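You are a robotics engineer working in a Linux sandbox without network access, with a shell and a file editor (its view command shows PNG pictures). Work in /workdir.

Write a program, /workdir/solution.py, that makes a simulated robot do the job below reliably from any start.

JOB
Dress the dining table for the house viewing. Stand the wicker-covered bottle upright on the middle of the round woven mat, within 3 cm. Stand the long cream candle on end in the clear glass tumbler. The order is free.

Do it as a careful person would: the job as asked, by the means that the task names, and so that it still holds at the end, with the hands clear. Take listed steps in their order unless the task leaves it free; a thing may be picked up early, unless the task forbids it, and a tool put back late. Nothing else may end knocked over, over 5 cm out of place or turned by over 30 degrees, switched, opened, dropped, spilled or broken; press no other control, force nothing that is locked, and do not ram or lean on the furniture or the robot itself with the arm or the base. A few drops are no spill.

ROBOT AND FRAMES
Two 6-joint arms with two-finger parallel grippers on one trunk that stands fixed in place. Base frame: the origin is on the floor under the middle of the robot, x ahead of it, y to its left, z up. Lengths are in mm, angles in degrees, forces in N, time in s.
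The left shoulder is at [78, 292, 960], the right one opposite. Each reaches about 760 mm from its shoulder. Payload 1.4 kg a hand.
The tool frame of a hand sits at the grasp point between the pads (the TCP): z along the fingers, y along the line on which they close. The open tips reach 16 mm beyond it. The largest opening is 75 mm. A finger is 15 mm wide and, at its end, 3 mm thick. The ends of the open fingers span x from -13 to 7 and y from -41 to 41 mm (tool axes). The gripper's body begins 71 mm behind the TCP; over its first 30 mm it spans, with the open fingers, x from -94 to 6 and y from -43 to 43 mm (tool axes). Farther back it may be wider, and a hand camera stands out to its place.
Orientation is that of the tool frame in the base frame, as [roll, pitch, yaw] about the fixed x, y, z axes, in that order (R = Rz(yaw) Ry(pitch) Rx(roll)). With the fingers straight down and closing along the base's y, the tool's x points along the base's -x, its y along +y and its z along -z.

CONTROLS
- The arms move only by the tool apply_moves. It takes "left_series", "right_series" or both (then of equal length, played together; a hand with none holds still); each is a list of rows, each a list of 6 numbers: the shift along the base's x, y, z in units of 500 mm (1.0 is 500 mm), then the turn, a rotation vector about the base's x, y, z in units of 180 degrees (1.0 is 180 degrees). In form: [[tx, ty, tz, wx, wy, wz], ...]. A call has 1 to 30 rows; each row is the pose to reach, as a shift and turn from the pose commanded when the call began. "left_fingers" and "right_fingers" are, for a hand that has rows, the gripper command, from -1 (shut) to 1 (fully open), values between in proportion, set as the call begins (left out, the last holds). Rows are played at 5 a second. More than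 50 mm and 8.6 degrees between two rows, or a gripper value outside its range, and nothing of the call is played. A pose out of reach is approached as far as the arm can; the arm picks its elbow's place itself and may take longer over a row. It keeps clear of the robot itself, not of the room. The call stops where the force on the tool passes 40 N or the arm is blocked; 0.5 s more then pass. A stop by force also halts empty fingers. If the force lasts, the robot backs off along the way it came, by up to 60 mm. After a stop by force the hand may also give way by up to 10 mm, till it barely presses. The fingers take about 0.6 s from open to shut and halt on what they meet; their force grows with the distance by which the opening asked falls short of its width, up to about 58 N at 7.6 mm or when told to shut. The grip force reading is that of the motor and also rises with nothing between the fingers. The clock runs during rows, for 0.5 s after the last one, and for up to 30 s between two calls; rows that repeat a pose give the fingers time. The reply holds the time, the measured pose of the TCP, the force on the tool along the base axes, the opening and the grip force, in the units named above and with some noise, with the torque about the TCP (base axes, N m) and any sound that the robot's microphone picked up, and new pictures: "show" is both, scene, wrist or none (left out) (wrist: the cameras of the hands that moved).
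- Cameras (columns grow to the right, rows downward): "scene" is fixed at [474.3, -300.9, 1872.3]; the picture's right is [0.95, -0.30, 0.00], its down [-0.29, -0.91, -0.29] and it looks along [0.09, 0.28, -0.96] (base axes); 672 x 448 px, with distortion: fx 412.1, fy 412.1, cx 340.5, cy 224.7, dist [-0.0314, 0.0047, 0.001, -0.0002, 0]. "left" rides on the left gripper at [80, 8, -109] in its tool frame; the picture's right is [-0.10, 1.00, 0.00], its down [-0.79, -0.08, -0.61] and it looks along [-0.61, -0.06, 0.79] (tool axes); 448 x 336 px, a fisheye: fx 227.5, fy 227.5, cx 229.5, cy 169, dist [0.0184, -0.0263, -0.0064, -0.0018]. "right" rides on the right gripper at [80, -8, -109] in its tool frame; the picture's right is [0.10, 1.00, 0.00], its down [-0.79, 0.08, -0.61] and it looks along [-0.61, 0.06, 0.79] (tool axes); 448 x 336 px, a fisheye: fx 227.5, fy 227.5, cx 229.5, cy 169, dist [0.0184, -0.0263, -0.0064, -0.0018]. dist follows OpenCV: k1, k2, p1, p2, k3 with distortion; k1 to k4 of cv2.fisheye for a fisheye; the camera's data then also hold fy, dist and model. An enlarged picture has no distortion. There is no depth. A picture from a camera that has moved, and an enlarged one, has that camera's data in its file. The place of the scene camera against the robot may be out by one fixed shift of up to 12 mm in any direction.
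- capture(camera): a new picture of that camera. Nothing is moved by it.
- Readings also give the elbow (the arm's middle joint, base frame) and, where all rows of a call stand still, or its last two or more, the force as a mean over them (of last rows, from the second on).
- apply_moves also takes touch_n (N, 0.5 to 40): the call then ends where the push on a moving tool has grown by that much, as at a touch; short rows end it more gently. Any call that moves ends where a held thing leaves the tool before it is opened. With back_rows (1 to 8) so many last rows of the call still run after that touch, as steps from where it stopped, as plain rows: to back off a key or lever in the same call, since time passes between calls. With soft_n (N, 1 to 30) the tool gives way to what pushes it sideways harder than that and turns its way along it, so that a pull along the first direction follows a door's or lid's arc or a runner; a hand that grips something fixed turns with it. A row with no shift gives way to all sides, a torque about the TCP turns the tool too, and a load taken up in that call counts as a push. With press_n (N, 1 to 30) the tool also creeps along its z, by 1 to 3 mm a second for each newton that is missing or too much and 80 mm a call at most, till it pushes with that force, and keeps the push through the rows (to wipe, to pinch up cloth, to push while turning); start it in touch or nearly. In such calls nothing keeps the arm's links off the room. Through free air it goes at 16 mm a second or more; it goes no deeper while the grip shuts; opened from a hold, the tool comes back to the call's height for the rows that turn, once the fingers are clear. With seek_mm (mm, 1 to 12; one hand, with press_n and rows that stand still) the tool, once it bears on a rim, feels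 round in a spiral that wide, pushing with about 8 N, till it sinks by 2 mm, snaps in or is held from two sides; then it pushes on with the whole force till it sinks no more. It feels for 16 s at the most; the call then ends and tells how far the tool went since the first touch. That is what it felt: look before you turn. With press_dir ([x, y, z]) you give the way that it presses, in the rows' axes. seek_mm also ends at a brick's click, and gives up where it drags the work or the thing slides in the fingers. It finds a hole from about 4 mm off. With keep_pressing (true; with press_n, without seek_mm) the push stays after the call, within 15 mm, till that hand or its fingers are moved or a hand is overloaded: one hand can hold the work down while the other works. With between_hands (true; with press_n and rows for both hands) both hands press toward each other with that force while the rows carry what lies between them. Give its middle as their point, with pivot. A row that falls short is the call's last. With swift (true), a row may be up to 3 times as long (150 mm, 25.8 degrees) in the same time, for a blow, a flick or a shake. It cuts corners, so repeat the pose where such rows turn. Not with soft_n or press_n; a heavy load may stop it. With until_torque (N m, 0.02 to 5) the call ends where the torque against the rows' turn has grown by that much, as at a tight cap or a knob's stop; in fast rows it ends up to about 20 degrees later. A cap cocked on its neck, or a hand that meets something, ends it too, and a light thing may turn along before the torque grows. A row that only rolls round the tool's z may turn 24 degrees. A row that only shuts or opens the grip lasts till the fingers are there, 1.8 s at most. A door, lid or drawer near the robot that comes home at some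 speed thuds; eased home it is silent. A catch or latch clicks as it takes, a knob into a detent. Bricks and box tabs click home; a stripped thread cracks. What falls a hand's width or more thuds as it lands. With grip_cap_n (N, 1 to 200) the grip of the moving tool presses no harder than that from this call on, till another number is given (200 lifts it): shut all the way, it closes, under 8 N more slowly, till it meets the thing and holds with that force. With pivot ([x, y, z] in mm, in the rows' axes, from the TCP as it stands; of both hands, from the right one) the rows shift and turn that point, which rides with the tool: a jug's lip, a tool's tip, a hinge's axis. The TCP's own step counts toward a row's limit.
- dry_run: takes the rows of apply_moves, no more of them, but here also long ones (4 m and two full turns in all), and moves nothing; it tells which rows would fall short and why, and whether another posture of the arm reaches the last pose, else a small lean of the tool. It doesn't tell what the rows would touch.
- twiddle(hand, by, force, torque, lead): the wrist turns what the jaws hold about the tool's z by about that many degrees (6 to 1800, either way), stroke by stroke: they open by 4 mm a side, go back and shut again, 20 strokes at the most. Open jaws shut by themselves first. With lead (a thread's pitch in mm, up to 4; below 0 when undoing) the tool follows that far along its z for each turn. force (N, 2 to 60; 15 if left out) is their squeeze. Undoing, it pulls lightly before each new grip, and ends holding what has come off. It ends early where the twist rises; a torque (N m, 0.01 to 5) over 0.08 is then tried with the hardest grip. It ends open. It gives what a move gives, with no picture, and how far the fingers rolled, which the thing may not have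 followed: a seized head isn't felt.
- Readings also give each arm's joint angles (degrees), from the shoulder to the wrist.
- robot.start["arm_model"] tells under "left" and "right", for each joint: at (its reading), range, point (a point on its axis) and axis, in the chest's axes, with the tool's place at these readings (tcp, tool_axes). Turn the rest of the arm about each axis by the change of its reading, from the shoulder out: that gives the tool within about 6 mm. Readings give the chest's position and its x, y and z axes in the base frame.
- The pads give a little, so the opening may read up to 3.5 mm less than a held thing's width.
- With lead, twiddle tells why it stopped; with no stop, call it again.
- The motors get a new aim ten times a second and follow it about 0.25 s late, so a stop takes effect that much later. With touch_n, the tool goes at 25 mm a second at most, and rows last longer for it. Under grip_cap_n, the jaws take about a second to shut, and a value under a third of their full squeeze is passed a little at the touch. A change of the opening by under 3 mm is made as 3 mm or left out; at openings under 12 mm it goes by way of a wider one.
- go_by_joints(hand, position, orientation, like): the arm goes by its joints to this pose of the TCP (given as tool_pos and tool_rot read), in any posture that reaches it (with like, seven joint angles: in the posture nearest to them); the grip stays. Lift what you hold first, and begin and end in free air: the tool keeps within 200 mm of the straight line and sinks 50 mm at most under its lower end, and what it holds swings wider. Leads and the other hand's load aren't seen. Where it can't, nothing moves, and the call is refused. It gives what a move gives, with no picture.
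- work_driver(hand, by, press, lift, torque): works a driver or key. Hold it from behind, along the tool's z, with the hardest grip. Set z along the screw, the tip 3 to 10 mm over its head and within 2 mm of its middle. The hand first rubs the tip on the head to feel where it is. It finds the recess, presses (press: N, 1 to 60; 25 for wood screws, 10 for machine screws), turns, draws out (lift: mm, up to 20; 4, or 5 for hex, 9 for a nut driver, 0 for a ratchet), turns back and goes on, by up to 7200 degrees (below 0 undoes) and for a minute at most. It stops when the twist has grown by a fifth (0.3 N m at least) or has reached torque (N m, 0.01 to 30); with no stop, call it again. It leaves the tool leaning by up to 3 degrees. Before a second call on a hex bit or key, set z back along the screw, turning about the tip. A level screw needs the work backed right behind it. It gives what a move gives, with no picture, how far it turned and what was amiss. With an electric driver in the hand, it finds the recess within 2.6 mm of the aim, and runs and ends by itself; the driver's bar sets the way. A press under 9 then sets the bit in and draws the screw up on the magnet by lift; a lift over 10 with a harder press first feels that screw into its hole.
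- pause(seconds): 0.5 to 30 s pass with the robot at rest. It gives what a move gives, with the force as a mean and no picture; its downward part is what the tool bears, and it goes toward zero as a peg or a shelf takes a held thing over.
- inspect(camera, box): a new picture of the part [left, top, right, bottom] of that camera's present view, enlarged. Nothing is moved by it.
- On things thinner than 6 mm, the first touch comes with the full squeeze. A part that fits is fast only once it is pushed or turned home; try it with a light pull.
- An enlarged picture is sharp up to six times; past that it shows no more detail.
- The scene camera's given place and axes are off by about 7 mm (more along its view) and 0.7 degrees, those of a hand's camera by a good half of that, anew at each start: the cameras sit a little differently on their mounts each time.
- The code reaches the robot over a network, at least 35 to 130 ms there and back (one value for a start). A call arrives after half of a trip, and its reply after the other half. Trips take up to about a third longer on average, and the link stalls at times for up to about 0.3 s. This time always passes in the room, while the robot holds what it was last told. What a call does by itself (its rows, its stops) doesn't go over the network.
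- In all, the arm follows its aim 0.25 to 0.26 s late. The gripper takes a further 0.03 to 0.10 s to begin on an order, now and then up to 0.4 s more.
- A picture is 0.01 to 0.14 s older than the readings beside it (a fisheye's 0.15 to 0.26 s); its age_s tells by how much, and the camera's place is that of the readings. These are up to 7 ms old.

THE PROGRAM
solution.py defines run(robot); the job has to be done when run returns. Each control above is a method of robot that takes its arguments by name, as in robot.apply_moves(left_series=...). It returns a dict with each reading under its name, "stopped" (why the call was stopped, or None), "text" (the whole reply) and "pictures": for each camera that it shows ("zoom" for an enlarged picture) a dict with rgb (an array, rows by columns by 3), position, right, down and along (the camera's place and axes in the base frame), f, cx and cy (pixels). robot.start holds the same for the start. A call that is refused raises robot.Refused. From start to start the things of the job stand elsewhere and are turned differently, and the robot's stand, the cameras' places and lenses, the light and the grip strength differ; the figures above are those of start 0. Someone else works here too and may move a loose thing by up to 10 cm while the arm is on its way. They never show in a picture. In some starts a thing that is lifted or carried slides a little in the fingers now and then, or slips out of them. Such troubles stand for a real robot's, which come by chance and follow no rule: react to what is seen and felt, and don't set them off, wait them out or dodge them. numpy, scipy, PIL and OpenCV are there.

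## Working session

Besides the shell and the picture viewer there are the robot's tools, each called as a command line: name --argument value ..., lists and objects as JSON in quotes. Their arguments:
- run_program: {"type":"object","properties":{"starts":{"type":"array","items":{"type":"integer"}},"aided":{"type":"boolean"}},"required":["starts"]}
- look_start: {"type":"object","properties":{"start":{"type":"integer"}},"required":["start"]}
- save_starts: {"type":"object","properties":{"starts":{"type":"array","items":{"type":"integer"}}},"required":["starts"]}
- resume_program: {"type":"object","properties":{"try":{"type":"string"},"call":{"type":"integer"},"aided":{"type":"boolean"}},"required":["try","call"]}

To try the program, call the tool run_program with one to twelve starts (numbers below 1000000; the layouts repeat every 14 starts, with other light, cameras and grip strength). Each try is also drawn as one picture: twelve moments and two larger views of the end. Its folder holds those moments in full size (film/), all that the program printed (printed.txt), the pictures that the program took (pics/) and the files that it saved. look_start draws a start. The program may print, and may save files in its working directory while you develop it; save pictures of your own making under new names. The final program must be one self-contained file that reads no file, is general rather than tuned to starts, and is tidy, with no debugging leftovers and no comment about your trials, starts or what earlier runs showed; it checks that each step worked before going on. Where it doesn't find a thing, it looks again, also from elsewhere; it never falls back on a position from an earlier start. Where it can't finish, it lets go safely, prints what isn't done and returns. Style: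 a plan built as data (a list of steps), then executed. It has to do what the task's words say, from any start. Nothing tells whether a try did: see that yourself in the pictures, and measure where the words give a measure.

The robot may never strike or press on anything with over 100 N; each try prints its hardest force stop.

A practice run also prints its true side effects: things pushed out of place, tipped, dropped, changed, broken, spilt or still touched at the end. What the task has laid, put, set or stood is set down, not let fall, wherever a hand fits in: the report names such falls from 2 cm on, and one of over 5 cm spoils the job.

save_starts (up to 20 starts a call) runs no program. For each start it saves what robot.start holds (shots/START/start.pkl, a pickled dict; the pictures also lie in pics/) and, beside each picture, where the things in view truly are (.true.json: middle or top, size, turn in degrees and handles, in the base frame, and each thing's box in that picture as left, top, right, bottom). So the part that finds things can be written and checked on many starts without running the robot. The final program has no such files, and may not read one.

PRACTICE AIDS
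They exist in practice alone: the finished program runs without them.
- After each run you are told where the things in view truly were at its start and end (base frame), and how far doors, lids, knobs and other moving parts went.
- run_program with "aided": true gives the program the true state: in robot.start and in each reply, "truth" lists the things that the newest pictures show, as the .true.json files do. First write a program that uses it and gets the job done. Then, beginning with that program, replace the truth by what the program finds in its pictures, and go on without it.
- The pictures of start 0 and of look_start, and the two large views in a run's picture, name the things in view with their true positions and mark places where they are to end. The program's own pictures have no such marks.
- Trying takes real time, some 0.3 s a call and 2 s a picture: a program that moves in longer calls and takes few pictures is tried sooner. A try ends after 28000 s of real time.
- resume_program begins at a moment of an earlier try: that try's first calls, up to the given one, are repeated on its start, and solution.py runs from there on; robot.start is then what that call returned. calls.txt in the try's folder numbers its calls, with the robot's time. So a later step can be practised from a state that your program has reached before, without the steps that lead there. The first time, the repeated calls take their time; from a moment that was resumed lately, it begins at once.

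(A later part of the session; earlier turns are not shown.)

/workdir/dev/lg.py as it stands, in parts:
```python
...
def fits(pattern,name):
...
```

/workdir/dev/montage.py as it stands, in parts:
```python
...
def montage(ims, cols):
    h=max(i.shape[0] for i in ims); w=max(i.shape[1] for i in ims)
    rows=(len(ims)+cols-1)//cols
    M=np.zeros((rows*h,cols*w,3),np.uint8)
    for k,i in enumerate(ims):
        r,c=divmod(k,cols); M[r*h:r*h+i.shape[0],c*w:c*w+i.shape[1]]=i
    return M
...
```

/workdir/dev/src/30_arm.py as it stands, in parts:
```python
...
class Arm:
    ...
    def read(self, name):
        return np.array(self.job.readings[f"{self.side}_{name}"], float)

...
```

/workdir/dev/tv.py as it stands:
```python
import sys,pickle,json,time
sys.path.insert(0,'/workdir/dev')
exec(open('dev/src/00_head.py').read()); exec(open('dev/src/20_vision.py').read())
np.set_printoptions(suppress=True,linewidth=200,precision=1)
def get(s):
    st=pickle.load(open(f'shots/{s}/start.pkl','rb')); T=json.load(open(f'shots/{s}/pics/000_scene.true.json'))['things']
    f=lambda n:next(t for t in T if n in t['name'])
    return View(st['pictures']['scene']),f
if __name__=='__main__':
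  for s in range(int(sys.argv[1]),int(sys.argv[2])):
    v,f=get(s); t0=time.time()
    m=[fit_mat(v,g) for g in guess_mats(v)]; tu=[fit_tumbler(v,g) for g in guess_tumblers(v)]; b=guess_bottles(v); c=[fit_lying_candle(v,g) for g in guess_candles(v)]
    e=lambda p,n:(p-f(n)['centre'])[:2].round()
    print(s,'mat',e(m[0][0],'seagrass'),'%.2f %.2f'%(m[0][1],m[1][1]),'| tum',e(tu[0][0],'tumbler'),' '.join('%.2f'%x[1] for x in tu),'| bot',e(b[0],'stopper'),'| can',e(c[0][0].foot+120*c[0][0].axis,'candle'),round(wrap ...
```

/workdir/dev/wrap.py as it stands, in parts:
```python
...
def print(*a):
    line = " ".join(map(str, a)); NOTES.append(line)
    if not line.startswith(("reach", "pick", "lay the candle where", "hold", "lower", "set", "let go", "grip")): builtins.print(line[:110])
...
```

```bash
cd /workdir; cat dev/src/50_job.py
```

```text
# ---------------------------------------------------------------- knowing where things are

PARKED = np.array([0.0, -45.0, 112.0, 68.0, 90.0, 0.0])


def drum(base, radius, heights):
    return np.concatenate([base + height * UP + radius * heading(np.arange(0.0, 360.0, 45.0)) for height in heights])


def around_candle(candle):
    return np.vstack([drum(candle.foot + end * candle.axis, 30.0, (0.0,)) for end in (0.0, CANDLE_LENGTH)])


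# How a thing is guessed at and fitted, what to enlarge, and the least quality of a fit that counts.
Finder = namedtuple("Finder", "guess fit extent sure")
FINDERS = {
    "mat": Finder(guess_mats, fit_mat, None, 0.3),
    "bottle": Finder(guess_bottles, lambda view, guess: fit_bottle(view, guess),
                     lambda base: drum(base, 105.0, (100.0, BOTTLE_HEIGHT)), 0.5),
    "tumbler": Finder(guess_tumblers, fit_tumbler, lambda rim: drum(rim, 70.0, (0.0,)), 0.4),
    "candle": Finder(guess_candles, fit_lying_candle, around_candle, 0.6),
}


class Job:
    """The robot and what is known of the table."""

    def __init__(self, robot):
        self.robot, self.readings = robot, robot.start
        self.arms = [Arm(self, side) for side in ("left", "right")]
        self.places = {"bottle": Bottle(guess_bottles(View(robot.start["pictures"]["scene"]))[0], 0.0)}
        self.eye = np.array(robot.start["pictures"]["scene"]["position"], float)
        self.doubted = []
        self.offset = np.zeros(3)  # from a place in the scene camera's terms to the same in the working arm's
        self.way_back = None  # the step that sets down the candle while it is held

    def look(self, camera="scene"):
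        return View(self.robot.capture(camera=camera)["pictures"][camera])

    def zoom(self, view, points, camera="scene"):
        return View(self.robot.inspect(camera=camera, box=view.box(points))["pictures"]["zoom"])

    def spot(self, name, view, camera="scene"):
        """Where a camera sees a thing, or None."""
        finder = FINDERS[name]
        for guess in finder.guess(view):
            closer = self.zoom(view, finder.extent(guess), camera) if finder.extent else view
            place, quality = finder.fit(closer, guess)
            note("spot", name, place, quality)  #dev
            if quality > finder.sure:
                return place
        return None

    def survey(self):
        """Find all things anew."""
        for arm in self.arms:
            self.park(arm)
        view, places = self.look(), {}
        for name in FINDERS:
            place = None
            if name == "candle" and "tumbler" in places:
                place = self.candle_in(places["tumbler"], view)
            place = self.spot(name, view) if place is None else place
            if place is not None:
                places[name] = place
        self.places = places

    def candle_in(self, rim, view):
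        guess = Candle(flat(rim) + TUMBLER_FLOOR_Z * UP, UP)
        candle, quality = fit_upright_candle(self.zoom(view, drum(guess.foot, 90.0, (0.0, CANDLE_LENGTH))), guess)
        return candle if quality > 0.4 else None

    def place(self, name):
        if name not in self.places:
            raise Trouble(f"the {name} is not to be seen")
        return self.places[name]

    def posts(self):
        """What stands on the table, as posts for the arms to keep clear of."""
        posts = []
        if "bottle" in self.places:
            posts += [(*self.places["bottle"].base[:2], radius, top) for radius, top in ((90, 945), (72, 990), (30, 1042))]
        if "tumbler" in self.places:
            posts.append((*self.places["tumbler"][:2], TUMBLER_RADIUS + 3, TUMBLER_RIM_Z))
        if "candle" in self.places and self.places["candle"].axis[2] > 0.5:
            foot, axis = self.places["candle"]
            posts += [(*(foot + s * axis)[:2], 15.0, (foot + s * axis)[2] + 10) for s in (130.0, 180.0, CANDLE_LENGTH)]
        return posts

    def park(self, arm):
        if abs(arm.q - PARKED).max() > 6:
            arm.travel(PARKED, self.posts())

    def confirm(self, expected, sighted):
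        """A thing far from where the scene camera had it may have been moved: plan anew, once for each place."""
        if norm(flat(sighted - expected)) > 40 and all(norm(expected - place) > 15 for place in self.doubted):
            self.doubted.append(expected)
            raise Trouble("it is no longer where it was")
        self.offset = flat(sighted - expected)


# ---------------------------------------------------------------- the candle's steps

def reach_for_candle(job, arm, grip):
    """Bring the open fingers over the lying candle, led by the hand camera."""
    candle = job.place("candle")
    position, axes = lying_pose(grip, candle)
    arm.travel(arm.chain.joints(position + PICK_RISE * UP, axes), job.posts(), opening=CANDLE_OPENING)
    for rise, widely in ((60.0, True), (50.0, False)):
        candle, quality = fit_near_candle(job.look(arm.side), candle, widely)
        note("near candle", candle.foot + 120 * candle.axis, azimuth_of(candle.axis), quality)  #dev
        if quality < 0.45:
            raise Trouble("the hand camera does not see the candle")
        job.confirm(job.place("candle").foot, candle.foot)
        position, axes = lying_pose(grip, candle)
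        arm.reach(position + rise * UP, axes, within=3.0)


def check_candle_held(arm):
    if not 9.0 < arm.opening < 25.0:
        raise Trouble("the candle is not in the fingers")


def pick_up_candle(job, arm, grip):
    arm.sink(25.0, 75.0)
    note("touch", arm.position)  #dev
    arm.fingers(0.0)
    check_candle_held(arm)
    job.way_back = Step("lay the candle back", lay_candle, (arm, grip, job.place("candle")))
    arm.shift(60.0 * UP, pace=12.0)
    check_candle_held(arm)


def lay_candle(job, arm, grip, spot):
    """Lay the held candle down, and let it come to rest between the fingers before they leave."""
    position, axes = lying_pose(grip, spot)
    arm.travel(arm.chain.joints(position + job.offset + 60.0 * UP, axes), job.posts(), candle_balls(grip), pace=25.0)
    check_candle_held(arm)
    arm.sink(25.0, 90.0)
    note("touch", arm.position)  #dev
    job.way_back = None
    arm.fingers(arm.opening + 7.0, rows=8)
    arm.fingers(CANDLE_OPENING - 12.0)
    arm.shift(75.0 * UP, pace=12.0)


def carry_candle(job, arm, grip, azimuth):
    position, axes = standing_pose(grip, job.place("tumbler"), azimuth)
    arm.travel(arm.chain.joints(position + job.offset + PLACE_RISE * UP, axes), job.posts(), candle_balls(grip), pace=25.0)
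    check_candle_held(arm)


def sight_held_candle(job, arm, grip, foot_z):
    """The upright candle in the hand, and the way from its foot to the tumbler's middle."""
    view = job.look()
    rim = job.place("tumbler")
    guess = Candle(flat(arm.position + 9.0 * unit(flat(arm.axes[:, 2])) - job.offset) + foot_z * UP, UP)
    closer = job.zoom(view, np.vstack([drum(guess.foot, 60.0, (0.0, CANDLE_LENGTH)), drum(rim, 55.0, (0.0,))]))
    seen, quality = fit_tumbler(closer, rim)
    note("rim", seen - rim, quality)  #dev
    candle, quality = fit_upright_candle(closer, guess)
    note("held candle", flat(rim - candle.foot), np.degrees(candle.axis[:2]), quality)  #dev
    if quality < 0.3:
        raise Trouble("the held candle is not to be seen")
    return candle, flat(rim - candle.foot)


def righted(arm, grip, candle, way):
    """The tool pose at which the held candle is plumb, with its foot moved along the way."""
    upright = Rotation.from_rotvec(np.cross(candle.axis, UP)).as_matrix()
    return arm.position + way + grip.along * (UP - candle.axis), upright @ arm.axes


def tilt_of(candle):
    return atan(norm(flat(candle.axis)), candle.axis[2])


def stand_candle(job, arm, grip):
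    """Lower the candle plumb onto the tumbler's floor; a touch on the rim tells how high its foot is."""
    drop = grip.along  # from the TCP to the foot
    for _ in range(3):
        for _ in range(3):
            candle, way = sight_held_candle(job, arm, grip, arm.position[2] - drop)
            if norm(way) < 5.0 and tilt_of(candle) < 2.0:
                break
            arm.reach(*righted(arm, grip, candle, way))
        arm.sink(20.0, PLACE_RISE + 60.0)
        note("touch", arm.position, arm.position[2] - drop)  #dev
        check_candle_held(arm)
        if arm.position[2] - drop < (TUMBLER_RIM_Z + TUMBLER_FLOOR_Z) / 2:
            return
        drop = arm.position[2] - TUMBLER_RIM_Z
        arm.shift(45.0 * UP, pace=10.0)
    raise Trouble("the candle does not go into the tumbler")


def right_candle(job, arm, grip):
    """Check that the candle stands plumb inside the tumbler, and stand it anew while it does not."""
    for _ in range(3):
        candle, way = sight_held_candle(job, arm, grip, TUMBLER_FLOOR_Z)
        if norm(way) > TUMBLER_RADIUS:
            raise Trouble("the candle stands beside the tumbler")
        if tilt_of(candle) < 1.5 and norm(way) < 18.0:
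            return
        position, axes = righted(arm, grip, candle, way)
        arm.shift(25.0 * UP, pace=10.0)
        arm.reach(position + 25.0 * UP, axes)
        arm.sink(15.0, 60.0)


def release_candle(job, arm):
    job.way_back = None
    job.places["candle"] = Candle(flat(job.place("tumbler")) + TUMBLER_FLOOR_Z * UP, UP)
    arm.fingers(arm.opening + 10.0)
    arm.fingers(CANDLE_OPENING)
    arm.shift(-RETREAT * unit(flat(arm.axes[:, 2])), pace=10.0)


def plan_candle(job):
    candle, rim, posts = job.place("candle"), job.place("tumbler"), job.posts()
    if candle.axis[2] > 0.5:
        return []
    arm = min(job.arms, key=lambda arm: norm(rim - arm.chain.base))
    azimuths, standing = choose_sides(arm.chain, STANDING_GRIPS, rim, job.eye, posts)
    rooms = np.minimum(standing, ease_lying(arm.chain, as_grip(STANDING_GRIPS), candle, posts))
    best = np.argmax(rooms)
    if rooms[best] < EASY:
        handy = STANDING_GRIPS[standing >= min(EASY + 6, standing.max())]
        places = {name: job.place(name) for name in FINDERS}
        relaying = choose_relaying(arm.chain, places, handy, posts)
        if relaying:
            _, grip, laying, spot = relaying
            note("relay", grip, laying.roll, spot.foot + 120 * spot.axis, azimuth_of(spot.axis))  #dev
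            return [Step("reach for the candle", reach_for_candle, (arm, grip)),
                    Step("pick the candle up", pick_up_candle, (arm, grip)),
                    Step("lay the candle where it can be taken for standing", lay_candle, (arm, laying, spot))]
    if rooms[best] < 3:
        raise Trouble("the candle or the tumbler is out of reach")
    grip = as_grip(STANDING_GRIPS[best])
    note("direct", grip, rooms[best], azimuths[best])  #dev
    return [Step("reach for the candle", reach_for_candle, (arm, grip)),
            Step("pick the candle up", pick_up_candle, (arm, grip)),
            Step("hold the candle upright over the tumbler", carry_candle, (arm, grip, azimuths[best])),
            Step("lower the candle into the tumbler", stand_candle, (arm, grip)),
            Step("set the candle plumb", right_candle, (arm, grip)),
            Step("let go of the candle", release_candle, (arm,))]


# ---------------------------------------------------------------- the bottle's steps

def sight_neck(job, arm, guess, widely):
    neck, quality = fit_neck(job.look(arm.side), guess, widely)
    note("neck", neck.point, np.degrees(neck.up[:2]), quality)  #dev
    if quality < 0.3:
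        raise Trouble("the hand camera does not see the bottle's neck")
    return neck


def reach_for_bottle(job, arm, azimuth):
    """Bring the open fingers round the bottle's neck, led by the hand camera."""
    expected = job.place("bottle").base + NECK_HEIGHT * UP
    arm.travel(arm.chain.joints(*lookout_pose(arm.chain, expected, azimuth)), job.posts(), opening=FULL_OPENING)
    neck = sight_neck(job, arm, expected, True)
    job.confirm(expected, neck.point)
    position, axes = neck_pose(neck.point, azimuth, NECK_STANDOFF + 15.0)
    arm.line(position, axes, pace=12.0)
    for look in range(4):
        neck = sight_neck(job, arm, neck.point, look == 0)
        position, axes = neck_pose(neck.point, azimuth, NECK_STANDOFF)
        axes = turn(heading(azimuth), np.clip(atan(dot(neck.up, heading(azimuth - 90.0)), neck.up[2]), -7, 7)) @ axes
        settled = look > 0 and norm(position - arm.position) < 8.0
        if settled:
            break
        arm.reach(position, axes)
    arm.shift(neck.point - arm.position, pace=8.0)
    arm.reach(neck.point, axes, within=2.5)
    note("at neck", arm.position - neck.point)  #dev


def grip_bottle(job, arm):
    arm.fingers(0.0, rows=6)
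    if not 31.0 < arm.opening < 44.0:
        raise Trouble("the bottle's neck is not in the fingers")


def carry_bottle(job, arm):
    """Take up the weight, carry the bottle low over the table and hand the weight to the mat, all in one move."""
    bottle, mat = job.place("bottle"), job.place("mat")
    start, axes = arm.position, arm.axes
    way, rise = flat(mat - bottle.base), MAT_Z - bottle.base[2]
    swing = np.clip(wrap(azimuth_of(start + way - arm.chain.base) - azimuth_of(axes[:, 2])), -80.0, 80.0)
    stages = [(5, 0.0, 0.0, 1.0), (3, 0.0, rise + 28.0, 1.0), (12, 1.0, rise + 28.0, 1.0), (4, 1.0, rise - 2.0, 1.0),
              (5, 1.0, rise - 2.0, 0.0), (1, 1.0, rise - 2.0, 0.0)]  # rows; then share of the way, height, load
    poses, before = [], np.zeros(3)
    for rows, *after in stages:
        for share, height, load in np.linspace(before, after, rows + 1)[1:]:
            q = arm.chain.joints(start + share * way + height * UP, turn(UP, share * swing) @ axes)
            poses.append(arm.chain.pose(q + arm.chain.sag(q, load * BOTTLE_WEIGHT)))
        before = after
    arm.play(poses)
    job.places["bottle"] = bottle._replace(base=mat)


def release_bottle(job, arm):
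    arm.fingers(FULL_OPENING)
    arm.shift(-80.0 * unit(flat(arm.axes[:, 2])), pace=12.0)


def plan_bottle(job):
    bottle, mat = job.place("bottle"), job.place("mat")
    if norm(flat(bottle.base - mat)) < MAT_RADIUS - 40:
        bottle = job.places["bottle"] = fit_on_mat(job, bottle)
    note("bottle off by", flat(bottle.base - mat))  #dev
    if norm(flat(bottle.base - mat)) < 12.0:
        return []
    posts = [post for post in job.posts() if norm(post[:2] - bottle.base[:2]) > 1]
    (merit, azimuth), arm = max(((choose_neck_side(arm.chain, bottle, mat, posts), arm) for arm in job.arms),
                                key=lambda option: option[0])
    if merit == -np.inf:
        raise Trouble("the bottle or the mat is out of reach")
    return [Step("reach for the bottle", reach_for_bottle, (arm, azimuth)),
            Step("grip the bottle's neck", grip_bottle, (arm,)),
            Step("set the bottle on the mat", carry_bottle, (arm,)),
            Step("let go of the bottle", release_bottle, (arm,))]


def fit_on_mat(job, bottle):
    ray = bottle.base + BOTTLE_HEIGHT * UP - job.eye
    return bottle._replace(base=bottle.base + ray * (MAT_Z - bottle.base[2]) / ray[2])


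# ---------------------------------------------------------------- the plan

Step = namedtuple("Step", "words action arguments")
GOALS = [("the candle stands in the tumbler", plan_candle), ("the bottle stands on the middle of the mat", plan_bottle)]
TRIES = 7


def execute(job, plan):
    for step in plan:
        print(step.words)
        step.action(job, *step.arguments)


def let_go(job):
    """Set down what is held, open the hands and draw them back."""
    for arm in job.arms:
        if abs(arm.q - PARKED).max() > 6:
            try:
                if job.way_back and 9.0 < arm.opening < 25.0:
                    arm.shift(PLACE_RISE * UP * (arm.axes[2, 2] > -0.6) * (arm.position[2] < 980), pace=12.0)
                    execute(job, [job.way_back])
                else:
                    arm.fingers(max(arm.opening + 35.0, CANDLE_OPENING))
                    arm.shift(-55.0 * arm.axes[:, 2], pace=12.0)
            except Trouble as trouble:
                print("trouble:", trouble)
    job.way_back = None


def run(robot):
    job = Job(robot)
    tries = dict.fromkeys(dict(GOALS), TRIES)
    while True:
        job.survey()
        undone = []
        for words, planner in GOALS:
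            try:
                plan = planner(job)
                if not plan:
                    continue
                undone.append(words)
                if tries[words]:
                    tries[words] -= 1
                    execute(job, plan)
                    break
            except Trouble as trouble:
                print("trouble:", trouble)
                let_go(job)
                undone.append(words)
                if tries[words]:
                    tries[words] -= 1
                    break
        else:
            print("Not done: " + "; ".join(undone) if undone else "The table is dressed.")
            return
```

```bash
cd /workdir; cat dev/lg.py dev/montage.py; cat dev/tf.py; ls runs/021_start20 runs/021_start20/film; cat runs/021_start20/notes.txt
```

```text
import sys,pickle,json,time,glob
sys.path.insert(0,'/workdir/dev')
for _f in sorted(glob.glob('/workdir/dev/src/[0-4]*.py')): exec(open(_f).read())
from montage import montage
np.set_printoptions(suppress=True,linewidth=200,precision=1)
def fits(pattern,name):
    for d in sorted(glob.glob('/workdir/runs/'+pattern)):
        try: L=pickle.load(open(d+'/log.pkl','rb'))
        except Exception: continue
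        for f in L:
            if f[0]==name:
                p=dict(f[2]); 
                if isinstance(p['rgb'],bytes): p['rgb']=cv2.imdecode(np.frombuffer(p['rgb'],np.uint8),1)
                T=f[5]
                yield d.split('/')[-1]+'#%d'%f[1],View(p),f[3],f[4],(lambda n,T=T:next((t for k,t in T.items() if n in k),None)),f[6]
def overlay(v,P,centre,S,size=(400,400),label=''):
    c=v.project(centre); im=cv2.warpAffine(v.rgb[:,:,::-1].copy(),np.array([[S,0,size[0]/2-S*c[0]],[0,S,size[1]/2-S*c[1]]]),size,flags=cv2.INTER_CUBIC)
    for p in (v.project(P)-c)*S+np.array(size)/2:
        if np.isfinite(p).all() and abs(p).max()<5000: cv2.circle(im,(int(p[0]*16),int(p[1]*16)),16,(0,0,255),-1,cv2.LINE_AA,4)
    cv2.putText(im,label,(3,12),0,0.42,(0,255,255),1); return im
import sys, cv2, numpy as np
def montage(ims, cols):
    h=max(i.shape[0] for i in ims); w=max(i.shape[1] for i in ims)
    rows=(len(ims)+cols-1)//cols
    M=np.zeros((rows*h,cols*w,3),np.uint8)
    for k,i in enumerate(ims):
        r,c=divmod(k,cols); M[r*h:r*h+i.shape[0],c*w:c*w+i.shape[1]]=i
    return M
if __name__=='__main__':
    out=sys.argv[1]; cols=int(sys.argv[2])
    ims=[]
    for f in sys.argv[3:]:
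        i=cv2.imread(f); cv2.putText(i,f[-34:],(4,14),0,0.45,(0,255,255),1); ims.append(i)
    cv2.imwrite(out,montage(ims,cols))
exec(open('dev/tv.py').read().split("if __name__")[0]); exec(open('dev/src/10_kin.py').read()); exec(open('dev/src/40_plan.py').read())
st=pickle.load(open('shots/0/start.pkl','rb')); k,kr=[Chain(st['arm_model'][s],np.array(st['chest position'])) for s in ('left','right')]
for L in range(14):
    v,t=get(L); c=t('candle'); u=heading(c['yaw']); foot=np.array(c['centre'])-120*u; T=np.array(t('tumbler')['centre'],float); T[2]=842
    B=Bottle(vec(*t('demi')['centre'][:2],750),t('demi')['yaw']-80); M=vec(*t('seagrass')['centre'][:2],762)
    posts=[(T[0],T[1],41,842)]; cd=Candle(foot,u); t0=time.time()
    az,rooms=choose_sides(k,STANDING_GRIPS,T,v.position,posts)
    a=ease_lying(k,as_grip(STANDING_GRIPS),cd,posts); tot=np.minimum(a,rooms); i=np.argmax(tot)
    print('layout',L,'direct',STANDING_GRIPS[i],a[i].round(),rooms[i].round(),az[i].round(), 'eye',v.position-T)
    if tot[i]<EASY:
        o=choose_relaying(k,dict(mat=M,tumbler=T,candle=cd,bottle=B),STANDING_GRIPS[rooms>=18],posts)
        mid=o[3].foot+117*o[3].axis
        print('    relay',round(o[0]),np.array(o[1]),o[2].roll,'to',mid,azimuth_of(o[3].axis).round(),'from mat',norm(flat(mid-M)).round(),'%.1fs'%(time.time()-t0))
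    m,a=choose_neck_side(kr,B,M,posts); rad=azimuth_of(B.base-kr.base)
    print('    bottle',round(m),'swing',round(a-rad),'handle',round(wrap(B.handle-a)),'lookout back',norm(flat(lookout_pose(kr,B.base+232*UP,a)[0]-B.base)).round(),'left',choose_neck_side(k,B,M,posts)[0])
runs/021_start20:
calls.txt
film
film.png
log.pkl
pics
printed.txt
solution.py

runs/021_start20/film:
00_0s.png
01_6s.png
02_18s.png
03_35s.png
04_37s.png
05_48s.png
06_58s.png
07_67s.png
08_78s.png
09_90s.png
10_108s.png
11_109s.pngcat: runs/021_start20/notes.txt: No such file or directory
```

View /workdir/start0/pics/000_scene.png

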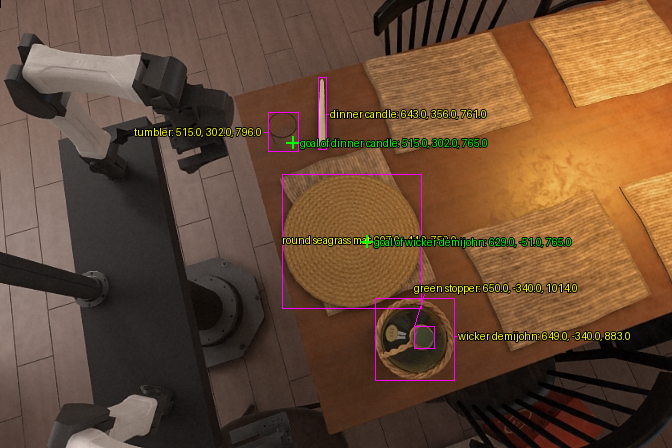

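```bash
cd /workdir; cat > dev/u1.py <<'EOF'
exec(open('/workdir/dev/lg.py').read())
ims=[];n=0
for tag,v,a,out,T,rd in fits('021_start*','fit_upright_candle'):
    c=T('candle'); t=T('tumbler'); n+=1
    print(n,tag,v.rgb.shape,np.round(a[0][0]),c['centre'],c['yaw'],c['tilt'],c['foot_top_z'],t['centre'],round(rd['left_opening']))
EOF
python dev/u1.py | cut -c1-190
```

```text
Traceback (most recent call last):
  File "/workdir/dev/u1.py", line 5, in <module>
    print(n,tag,v.rgb.shape,np.round(a[0][0]),c['centre'],c['yaw'],c['tilt'],c['foot_top_z'],t['centre'],round(rd['left_opening']))
                                                                                                               ~~^^^^^^^^^^^^^^^^
KeyError: 'left_opening'
```

```bash
cd /workdir; sed -i "s/round(rd\['left_opening'\])/rd.get('left_opening')/" dev/u1.py; python dev/u1.py | cut -c1-190
```

```text
1 021_start0#6 (448, 672, 3) [500. 330. 762.] [643.0, 356.0, 761.0] 73.0 0 [750.0, 772.0] [515.0, 302.0, 796.0] None
2 021_start0#16 (448, 672, 3) [500. 330. 762.] [643.0, 356.0, 761.0] 73.0 0 [750.0, 772.0] [515.0, 302.0, 796.0] None
3 021_start0#30 (448, 672, 3) [500. 330. 762.] [643.0, 356.0, 761.0] 73.0 0 [750.0, 772.0] [515.0, 302.0, 796.0] None
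4 021_start0#42 (448, 672, 3) [500. 330. 762.] [643.0, 356.0, 761.0] 73.0 0 [750.0, 772.0] [515.0, 302.0, 796.0] None
5 021_start0#69 (448, 672, 3) [500. 330. 762.] [643.0, 356.0, 761.0] 73.0 0 [750.0, 772.0] [515.0, 302.0, 796.0] None
6 021_start10#6 (448, 672, 3) [454. 363. 762.] [575.0, 237.0, 761.0] 6.0 0 [750.0, 772.0] [460.0, 372.0, 796.0] None
7 021_start10#48 (448, 672, 3) [454. 363. 762.] [455.0, 39.0, 773.0] -136.0 36 [757.0, 788.0] [460.0, 372.0, 796.0] None
8 021_start10#56 (448, 672, 3) [454. 363. 762.] [455.0, 39.0, 773.0] -136.0 36 [757.0, 788.0] [460.0, 372.0, 796.0] None
9 021_start10#77 (448, 672, 3) [454. 364. 762.] [455.0, 39.0, 772.0] -136.0 36 [757.0, 788.0] [460.0, 372.0, 796.0] None
10 021_start10#102 (448, 672, 3) [454. 363. 762.] [456.0, 40.0, 773.0] -136.0 36 [757.0, 788.0] [460.0, 372.0, 796.0] None
11 021_start11#6 (448, 672, 3) [508. 454. 762.] [474.0, 343.0, 761.0] -1.0 0 [750.0, 772.0] [504.0, 460.0, 796.0] None
12 021_start11#58 (448, 672, 3) [508. 454. 762.] [433.0, 243.0, 761.0] -89.0 36 [745.0, 777.0] [504.0, 460.0, 796.0] None
13 021_start11#76 (448, 672, 3) [508. 454. 762.] [433.0, 243.0, 761.0] -89.0 36 [745.0, 777.0] [504.0, 460.0, 796.0] None
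14 021_start12#6 (448, 672, 3) [378. 442. 762.] [448.0, 293.0, 761.0] -3.0 0 [750.0, 772.0] [375.0, 449.0, 796.0] None
15 021_start12#52 (448, 672, 3) [378. 441. 762.] [373.0, 230.0, 762.0] -105.0 1 [748.0, 776.0] [375.0, 449.0, 796.0] None
16 021_start12#76 (448, 672, 3) [378. 439. 895.] [359.0, 461.0, 1015.0] -140.0 90 [894.0, 1136.0] [375.0, 449.0, 796.0] None
17 021_start12#80 (448, 672, 3) [394. 427. 894.] [374.0, 450.0, 1016.0] -142.0 91 [895.0, 1138.0] [375.0, 449.0, 796.0] None
18 021_start12#117 (448, 672, 3) [394. 426. 762.] [377.0, 448.0, 883.0] -171.0 93 [761.0, 1004.0] [375.0, 449.0, 796.0] None
19 021_start12#130 (448, 672, 3) [394. 429. 762.] [377.0, 449.0, 882.0] -174.0 96 [761.0, 1004.0] [375.0, 449.0, 796.0] None
20 021_start12#144 (448, 672, 3) [389. 428. 762.] [373.0, 448.0, 879.0] -179.0 103 [760.0, 999.0] [386.0, 449.0, 796.0] None
21 021_start12#169 (448, 672, 3) [389. 441. 762.] [373.0, 231.0, 762.0] -106.0 1 [748.0, 776.0] [386.0, 449.0, 796.0] None
22 021_start12#194 (448, 672, 3) [388. 439. 897.] [367.0, 461.0, 1018.0] -148.0 92 [897.0, 1140.0] [386.0, 449.0, 796.0] None
23 021_start12#198 (448, 672, 3) [407. 426. 897.] [386.0, 449.0, 1020.0] -148.0 92 [899.0, 1142.0] [386.0, 449.0, 796.0] None
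24 021_start12#236 (448, 672, 3) [408. 425. 762.] [389.0, 448.0, 882.0] -163.0 95 [761.0, 1004.0] [386.0, 449.0, 796.0] None
25 021_start12#250 (448, 672, 3) [403. 428. 762.] [384.0, 450.0, 881.0] -168.0 99 [760.0, 1002.0] [389.0, 450.0, 796.0] None
26 021_start12#266 (448, 672, 3) [403. 423. 762.] [387.0, 444.0, 875.0] -172.0 107 [759.0, 991.0] [413.0, 457.0, 796.0] None
27 021_start12#291 (448, 672, 3) [416. 448. 762.] [370.0, 231.0, 763.0] -106.0 2 [748.0, 777.0] [413.0, 457.0, 796.0] None
28 021_start12#313 (448, 672, 3) [413. 448. 896.] [399.0, 466.0, 1022.0] -172.0 95 [900.0, 1143.0] [413.0, 457.0, 796.0] None
29 021_start12#317 (448, 672, 3) [423. 438. 896.] [412.0, 457.0, 1024.0] -172.0 99 [903.0, 1145.0] [413.0, 457.0, 796.0] None
30 021_start12#321 (448, 672, 3) [416. 437. 900.] [412.0, 454.0, 1031.0] -172.0 107 [912.0, 1149.0] [413.0, 457.0, 796.0] None
31 021_start12#351 (448, 672, 3) [416. 448. 762.] [215.0, 306.0, 1064.0] -8.0 71 [946.0, 1182.0] [413.0, 457.0, 796.0] None
32 021_start12#369 (448, 672, 3) [416. 448. 762.] [215.0, 306.0, 1065.0] -9.0 71 [948.0, 1183.0] [413.0, 457.0, 796.0] None
33 021_start2#6 (448, 672, 3) [363. 494. 762.] [529.0, 364.0, 761.0] 12.0 0 [750.0, 772.0] [383.0, 483.0, 796.0] None
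34 021_start2#52 (448, 672, 3) [363. 494. 762.] [407.0, 38.0, 773.0] -133.0 0 [762.0, 785.0] [383.0, 483.0, 796.0] None
35 021_start2#78 (448, 672, 3) [363. 492. 895.] [382.0, 497.0, 1029.0] -135.0 90 [909.0, 1150.0] [383.0, 483.0, 796.0] None
36 021_start2#82 (448, 672, 3) [365. 478. 895.] [382.0, 484.0, 1029.0] -151.0 91 [908.0, 1150.0] [383.0, 483.0, 796.0] None
37 021_start2#122 (448, 672, 3) [366. 478. 762.] [384.0, 483.0, 883.0] -161.0 92 [761.0, 1004.0] [383.0, 483.0, 796.0] None
38 021_start2#137 (448, 672, 3) [362. 479. 762.] [381.0, 483.0, 882.0] -174.0 96 [761.0, 1004.0] [383.0, 483.0, 796.0] None
39 021_start2#150 (448, 672, 3) [360. 477. 762.] [379.0, 480.0, 881.0] -177.0 101 [760.0, 1002.0] [384.0, 483.0, 796.0] None
40 021_start2#173 (448, 672, 3) [364. 494. 762.] [409.0, 33.0, 773.0] -132.0 0 [762.0, 785.0] [384.0, 483.0, 796.0] None
41 021_start2#199 (448, 672, 3) [363. 493. 895.] [381.0, 497.0, 1028.0] -90.0 90 [907.0, 1149.0] [384.0, 483.0, 796.0] None
42 021_start2#203 (448, 672, 3) [367. 479. 895.] [384.0, 485.0, 1028.0] -110.0 90 [907.0, 1149.0] [384.0, 483.0, 796.0] None
43 021_start2#243 (448, 672, 3) [368. 476. 762.] [386.0, 481.0, 882.0] -164.0 93 [761.0, 1004.0] [384.0, 483.0, 796.0] None
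44 021_start2#257 (448, 672, 3) [366. 477. 762.] [384.0, 481.0, 882.0] -167.0 98 [761.0, 1004.0] [384.0, 483.0, 796.0] None
45 021_start2#271 (448, 672, 3) [362. 478. 762.] [380.0, 480.0, 879.0] -170.0 107 [760.0, 998.0] [391.0, 485.0, 796.0] None
46 021_start2#293 (448, 672, 3) [372. 495. 762.] [408.0, 31.0, 773.0] -131.0 36 [757.0, 789.0] [391.0, 485.0, 796.0] None
47 021_start2#311 (448, 672, 3) [372. 495. 762.] [402.0, 51.0, 769.0] -130.0 130 [749.0, 790.0] [391.0, 485.0, 796.0] None
48 021_start2#320 (448, 672, 3) [372. 495. 762.] [402.0, 51.0, 769.0] -130.0 130 [749.0, 790.0] [391.0, 485.0, 796.0] None
49 021_start2#330 (448, 672, 3) [372. 495. 762.] [410.0, 61.0, 769.0] -132.0 164 [748.0, 789.0] [391.0, 485.0, 796.0] None
50 021_start2#336 (448, 672, 3) [372. 495. 762.] [410.0, 61.0, 769.0] -132.0 164 [748.0, 789.0] [391.0, 485.0, 796.0] None
51 021_start2#342 (448, 672, 3) [372. 495. 762.] [410.0, 61.0, 769.0] -132.0 164 [748.0, 789.0] [391.0, 485.0, 796.0] None
52 021_start2#353 (448, 672, 3) [372. 495. 762.] [410.0, 61.0, 769.0] -132.0 164 [748.0, 789.0] [391.0, 485.0, 796.0] None
53 021_start20#6 (448, 672, 3) [497. 362. 762.] [342.0, 303.0, 761.0] -131.0 0 [750.0, 772.0] [496.0, 371.0, 796.0] None
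54 021_start20#31 (448, 672, 3) [495. 363. 894.] [495.0, 381.0, 1022.0] -139.0 89 [901.0, 1143.0] [496.0, 371.0, 796.0] None
55 021_start20#35 (448, 672, 3) [496. 352. 892.] [496.0, 370.0, 1020.0] -140.0 90 [899.0, 1141.0] [496.0, 371.0, 796.0] None
56 021_start20#75 (448, 672, 3) [498. 352. 762.] [498.0, 368.0, 883.0] -161.0 90 [762.0, 1004.0] [496.0, 371.0, 796.0] None
57 021_start20#83 (448, 672, 3) [498. 362. 762.] [503.0, 373.0, 882.0] 121.0 92 [761.0, 1003.0] [496.0, 371.0, 796.0] None
58 021_start20#100 (448, 672, 3) [498. 362. 762.] [503.0, 373.0, 882.0] 121.0 92 [761.0, 1003.0] [496.0, 371.0, 796.0] None
59 021_start31#6 (448, 672, 3) [509. 487. 762.] [565.0, 324.0, 761.0] 14.0 0 [750.0, 772.0] [496.0, 496.0, 796.0] None
60 021_start31#19 (448, 672, 3) [509. 487. 762.] [565.0, 324.0, 761.0] 14.0 0 [750.0, 772.0] [496.0, 496.0, 796.0] None
61 021_start31#61 (448, 672, 3) [509. 487. 762.] [486.0, 249.0, 768.0] 68.0 6 [749.0, 788.0] [496.0, 496.0, 796.0] None
62 021_start31#89 (448, 672, 3) [511. 485. 889.] [500.0, 506.0, 991.0] -3.0 86 [869.0, 1112.0] [496.0, 496.0, 796.0] None
63 021_start31#93 (448, 672, 3) [506. 476. 889.] [497.0, 498.0, 991.0] -70.0 90 [871.0, 1112.0] [496.0, 496.0, 796.0] None
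64 021_start31#125 (448, 672, 3) [507. 475. 762.] [499.0, 499.0, 883.0] -142.0 92 [761.0, 1004.0] [496.0, 496.0, 796.0] None
65 021_start31#140 (448, 672, 3) [504. 473. 762.] [499.0, 497.0, 882.0] -141.0 94 [761.0, 1004.0] [496.0, 496.0, 796.0] None
66 021_start31#154 (448, 672, 3) [501. 470. 762.] [498.0, 495.0, 881.0] -142.0 97 [760.0, 1001.0] [502.0, 499.0, 796.0] None
67 021_start31#180 (448, 672, 3) [515. 490. 762.] [491.0, 248.0, 768.0] 65.0 23 [746.0, 790.0] [502.0, 499.0, 796.0] None
68 021_start31#247 (448, 672, 3) [515. 490. 762.] [484.0, 248.0, 763.0] 61.0 101 [742.0, 784.0] [502.0, 499.0, 796.0] None
69 021_start31#265 (448, 672, 3) [515. 490. 762.] [486.0, 247.0, 763.0] 60.0 84 [745.0, 781.0] [502.0, 499.0, 796.0] None
70 021_start43#6 (448, 672, 3) [519. 517. 762.] [567.0, 296.0, 761.0] -11.0 0 [750.0, 772.0] [516.0, 511.0, 796.0] None
71 021_start43#56 (448, 672, 3) [519. 517. 762.] [469.0, 291.0, 763.0] 76.0 62 [744.0, 781.0] [516.0, 511.0, 796.0] None
72 021_start43#75 (448, 672, 3) [519. 517. 762.] [470.0, 292.0, 762.0] 76.0 60 [744.0, 781.0] [516.0, 511.0, 796.0] None
73 021_start43#94 (448, 672, 3) [520. 518. 762.] [471.0, 292.0, 762.0] 76.0 55 [744.0, 781.0] [516.0, 511.0, 796.0] None
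74 021_start5#6 (448, 672, 3) [510. 397. 762.] [554.0, 273.0, 761.0] 10.0 0 [750.0, 772.0] [500.0, 385.0, 796.0] None
75 021_start5#53 (448, 672, 3) [510. 397. 762.] [504.0, 18.0, 773.0] -135.0 0 [762.0, 784.0] [500.0, 385.0, 796.0] None
76 021_start5#101 (448, 672, 3) [510. 397. 762.] [528.0, 9.0, 773.0] -165.0 0 [762.0, 784.0] [500.0, 385.0, 796.0] None
77 021_start5#131 (448, 672, 3) [512. 391. 907.] [487.0, 385.0, 1029.0] 169.0 91 [909.0, 1150.0] [500.0, 385.0, 796.0] None
78 021_start5#135 (448, 672, 3) [525. 391. 906.] [499.0, 387.0, 1029.0] 160.0 91 [908.0, 1150.0] [500.0, 385.0, 796.0] None
79 021_start5#175 (448, 672, 3) [529. 393. 762.] [506.0, 388.0, 883.0] 167.0 93 [761.0, 1004.0] [500.0, 385.0, 796.0] None
80 021_start5#190 (448, 672, 3) [519. 391. 762.] [500.0, 383.0, 882.0] 167.0 97 [761.0, 1004.0] [500.0, 385.0, 796.0] None
81 021_start5#206 (448, 672, 3) [513. 394. 762.] [502.0, 385.0, 878.0] 168.0 104 [760.0, 997.0] [517.0, 382.0, 796.0] None
82 021_start5#230 (448, 672, 3) [527. 395. 762.] [529.0, 2.0, 773.0] -166.0 0 [762.0, 784.0] [517.0, 382.0, 796.0] None
83 021_start5#260 (448, 672, 3) [529. 389. 910.] [499.0, 382.0, 1025.0] -125.0 90 [904.0, 1146.0] [517.0, 382.0, 796.0] None
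84 021_start5#264 (448, 672, 3) [547. 389. 910.] [517.0, 385.0, 1025.0] -137.0 90 [905.0, 1146.0] [517.0, 382.0, 796.0] None
85 021_start5#303 (448, 672, 3) [551. 389. 762.] [523.0, 384.0, 883.0] -177.0 91 [761.0, 1004.0] [517.0, 382.0, 796.0] None
86 021_start5#311 (448, 672, 3) [527. 396. 762.] [525.0, 387.0, 882.0] 131.0 92 [761.0, 1003.0] [517.0, 382.0, 796.0] None
87 021_start5#333 (448, 672, 3) [527. 396. 762.] [525.0, 387.0, 882.0] 131.0 92 [761.0, 1003.0] [517.0, 382.0, 796.0] None
88 021_start55#6 (448, 672, 3) [503. 511. 762.] [386.0, 319.0, 761.0] -25.0 0 [750.0, 772.0] [505.0, 493.0, 796.0] None
89 021_start55#28 (448, 672, 3) [502. 510. 897.] [522.0, 485.0, 978.0] 75.0 90 [857.0, 1099.0] [505.0, 493.0, 796.0] None
90 021_start55#32 (448, 672, 3) [485. 518. 897.] [504.0, 492.0, 979.0] 82.0 90 [858.0, 1100.0] [505.0, 493.0, 796.0] None
91 021_start55#61 (448, 672, 3) [487. 520. 762.] [509.0, 495.0, 882.0] 158.0 92 [761.0, 1003.0] [505.0, 493.0, 796.0] None
92 021_start55#76 (448, 672, 3) [484. 518. 762.] [509.0, 494.0, 882.0] 173.0 96 [761.0, 1004.0] [505.0, 493.0, 796.0] None
93 021_start55#90 (448, 672, 3) [478. 517. 762.] [511.0, 495.0, 881.0] 177.0 103 [761.0, 1002.0] [514.0, 494.0, 796.0] None
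94 021_start55#116 (448, 672, 3) [511. 513. 762.] [387.0, 323.0, 761.0] -25.0 0 [750.0, 772.0] [514.0, 494.0, 796.0] None
95 021_start55#140 (448, 672, 3) [511. 513. 899.] [534.0, 485.0, 975.0] 75.0 91 [854.0, 1096.0] [514.0, 494.0, 796.0] None
96 021_start55#144 (448, 672, 3) [490. 522. 897.] [513.0, 493.0, 974.0] 73.0 91 [852.0, 1095.0] [514.0, 494.0, 796.0] None
97 021_start55#173 (448, 672, 3) [487. 518. 872.] [510.0, 489.0, 911.0] 76.0 91 [790.0, 1033.0] [514.0, 494.0, 796.0] None
98 021_start55#187 (448, 672, 3) [487. 518. 871.] [510.0, 489.0, 911.0] 75.0 91 [789.0, 1032.0] [514.0, 494.0, 796.0] None
99 021_start55#224 (448, 672, 3) [511. 513. 762.] [384.0, 328.0, 761.0] -25.0 0 [750.0, 772.0] [514.0, 494.0, 796.0] None
100 021_start55#248 (448, 672, 3) [510. 513. 899.] [531.0, 487.0, 982.0] 72.0 91 [861.0, 1104.0] [514.0, 494.0, 796.0] None
101 021_start55#252 (448, 672, 3) [493. 520. 898.] [513.0, 493.0, 981.0] 74.0 91 [860.0, 1102.0] [514.0, 494.0, 796.0] None
102 021_start55#281 (448, 672, 3) [494. 520. 762.] [517.0, 495.0, 883.0] 106.0 92 [761.0, 1004.0] [514.0, 494.0, 796.0] None
103 021_start55#297 (448, 672, 3) [491. 519. 762.] [516.0, 494.0, 883.0] 134.0 95 [761.0, 1004.0] [514.0, 494.0, 796.0] None
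104 021_start55#309 (448, 672, 3) [488. 519. 762.] [517.0, 492.0, 882.0] 136.0 100 [761.0, 1003.0] [515.0, 494.0, 796.0] None
105 021_start55#335 (448, 672, 3) [512. 512. 762.] [383.0, 333.0, 761.0] -25.0 0 [750.0, 772.0] [515.0, 494.0, 796.0] None
106 021_start55#357 (448, 672, 3) [512. 512. 899.] [534.0, 484.0, 981.0] 72.0 91 [860.0, 1102.0] [515.0, 494.0, 796.0] None
107 021_start55#361 (448, 672, 3) [493. 522. 897.] [516.0, 494.0, 980.0] 74.0 91 [858.0, 1101.0] [515.0, 494.0, 796.0] None
108 021_start55#390 (448, 672, 3) [494. 522. 762.] [518.0, 495.0, 883.0] 107.0 92 [761.0, 1004.0] [515.0, 494.0, 796.0] None
109 021_start55#406 (448, 672, 3) [491. 522. 762.] [518.0, 495.0, 883.0] 135.0 95 [761.0, 1004.0] [515.0, 494.0, 796.0] None
110 021_start55#420 (448, 672, 3) [488. 521. 762.] [518.0, 494.0, 882.0] 139.0 100 [761.0, 1003.0] [515.0, 494.0, 796.0] None
111 021_start55#469 (448, 672, 3) [513. 512. 762.] [382.0, 336.0, 761.0] -24.0 0 [750.0, 772.0] [515.0, 494.0, 796.0] None
112 021_start55#476 (448, 672, 3) [513. 512. 762.] [382.0, 336.0, 761.0] -24.0 0 [750.0, 772.0] [515.0, 494.0, 796.0] None
113 021_start55#483 (448, 672, 3) [513. 512. 762.] [382.0, 336.0, 761.0] -24.0 0 [750.0, 772.0] [515.0, 494.0, 796.0] None
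114 021_start55#490 (448, 672, 3) [513. 512. 762.] [382.0, 336.0, 761.0] -24.0 0 [750.0, 772.0] [515.0, 494.0, 796.0] None
115 021_start55#497 (448, 672, 3) [513. 512. 762.] [382.0, 336.0, 761.0] -24.0 0 [750.0, 772.0] [515.0, 494.0, 796.0] None
116 021_start55#504 (448, 672, 3) [513. 512. 762.] [382.0, 336.0, 761.0] -24.0 0 [750.0, 772.0] [515.0, 494.0, 796.0] None
117 021_start7#6 (448, 672, 3) [617. 464. 762.] [484.0, 276.0, 761.0] 179.0 0 [750.0, 772.0] [589.0, 454.0, 796.0] None
118 021_start7#54 (448, 672, 3) [617. 464. 762.] [468.0, 263.0, 761.0] -122.0 18 [747.0, 775.0] [589.0, 454.0, 796.0] None
119 021_start7#77 (448, 672, 3) [614. 462. 896.] [581.0, 438.0, 1002.0] -38.0 90 [881.0, 1123.0] [589.0, 454.0, 796.0] None
120 021_start7#81 (448, 672, 3) [622. 478. 895.] [589.0, 453.0, 1001.0] -30.0 89 [880.0, 1122.0] [589.0, 454.0, 796.0] None
121 021_start7#114 (448, 672, 3) [627. 480. 762.] [595.0, 456.0, 883.0] -72.0 91 [762.0, 1004.0] [589.0, 454.0, 796.0] None
122 021_start7#122 (448, 672, 3) [617. 464. 762.] [591.0, 457.0, 882.0] -130.0 92 [761.0, 1003.0] [589.0, 454.0, 796.0] None
123 021_start7#140 (448, 672, 3) [617. 465. 762.] [591.0, 457.0, 882.0] -130.0 92 [761.0, 1003.0] [589.0, 454.0, 796.0] None
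124 021_start7#157 (448, 672, 3) [617. 465. 762.] [591.0, 457.0, 882.0] -130.0 92 [761.0, 1003.0] [589.0, 454.0, 796.0] None
125 021_start93#6 (448, 672, 3) [536. 410. 762.] [493.0, 290.0, 761.0] -176.0 0 [750.0, 772.0] [535.0, 403.0, 796.0] None
126 021_start93#35 (448, 672, 3) [536. 408. 898.] [543.0, 408.0, 1024.0] -17.0 88 [903.0, 1145.0] [535.0, 403.0, 796.0] None
127 021_start93#40 (448, 672, 3) [525. 403. 904.] [533.0, 403.0, 1030.0] 171.0 90 [909.0, 1151.0] [535.0, 403.0, 796.0] None
128 021_start93#80 (448, 672, 3) [528. 404. 762.] [536.0, 405.0, 882.0] 154.0 92 [761.0, 1003.0] [535.0, 403.0, 796.0] None
129 021_start93#95 (448, 672, 3) [529. 403. 762.] [538.0, 405.0, 882.0] 162.0 95 [761.0, 1004.0] [535.0, 403.0, 796.0] None
130 021_start93#112 (448, 672, 3) [524. 404. 762.] [535.0, 406.0, 881.0] 159.0 102 [760.0, 1002.0] [537.0, 402.0, 796.0] None
131 021_start93#137 (448, 672, 3) [538. 409. 762.] [495.0, 292.0, 761.0] -178.0 18 [747.0, 775.0] [537.0, 402.0, 796.0] None
132 021_start93#165 (448, 672, 3) [537. 407. 896.] [544.0, 406.0, 1021.0] -23.0 88 [899.0, 1142.0] [537.0, 402.0, 796.0] None
133 021_start93#169 (448, 672, 3) [529. 403. 898.] [536.0, 403.0, 1022.0] -45.0 89 [901.0, 1142.0] [537.0, 402.0, 796.0] None
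134 021_start93#209 (448, 672, 3) [529. 403. 762.] [538.0, 403.0, 883.0] 171.0 91 [761.0, 1004.0] [537.0, 402.0, 796.0] None
135 021_start93#217 (448, 672, 3) [538. 410. 762.] [540.0, 406.0, 882.0] 118.0 92 [761.0, 1003.0] [537.0, 402.0, 796.0] None
136 021_start93#236 (448, 672, 3) [538. 410. 762.] [540.0, 406.0, 882.0] 118.0 92 [761.0, 1003.0] [537.0, 402.0, 796.0] None
```

```bash
cd /workdir; cat > dev/u2.py <<'EOF'
exec(open('/workdir/dev/lg.py').read())
F=list(fits('021_start*','fit_upright_candle'))
ims=[]
for n in map(int,sys.argv[1:]):
    tag,v,a,out,T,rd=F[n-1]
    im=v.rgb[:,:,::-1].copy(); cv2.putText(im,'%d %s'%(n,tag),(3,14),0,0.5,(0,255,255),1); ims.append(cv2.resize(im,None,fx=.75,fy=.75,interpolation=cv2.INTER_AREA))
cv2.imwrite('/workdir/dev/m1.png',montage(ims,3))
EOF
python dev/u2.py 17 18 36 37 55 56 63 64 78 79 90 91
```

```text
(no output)
```

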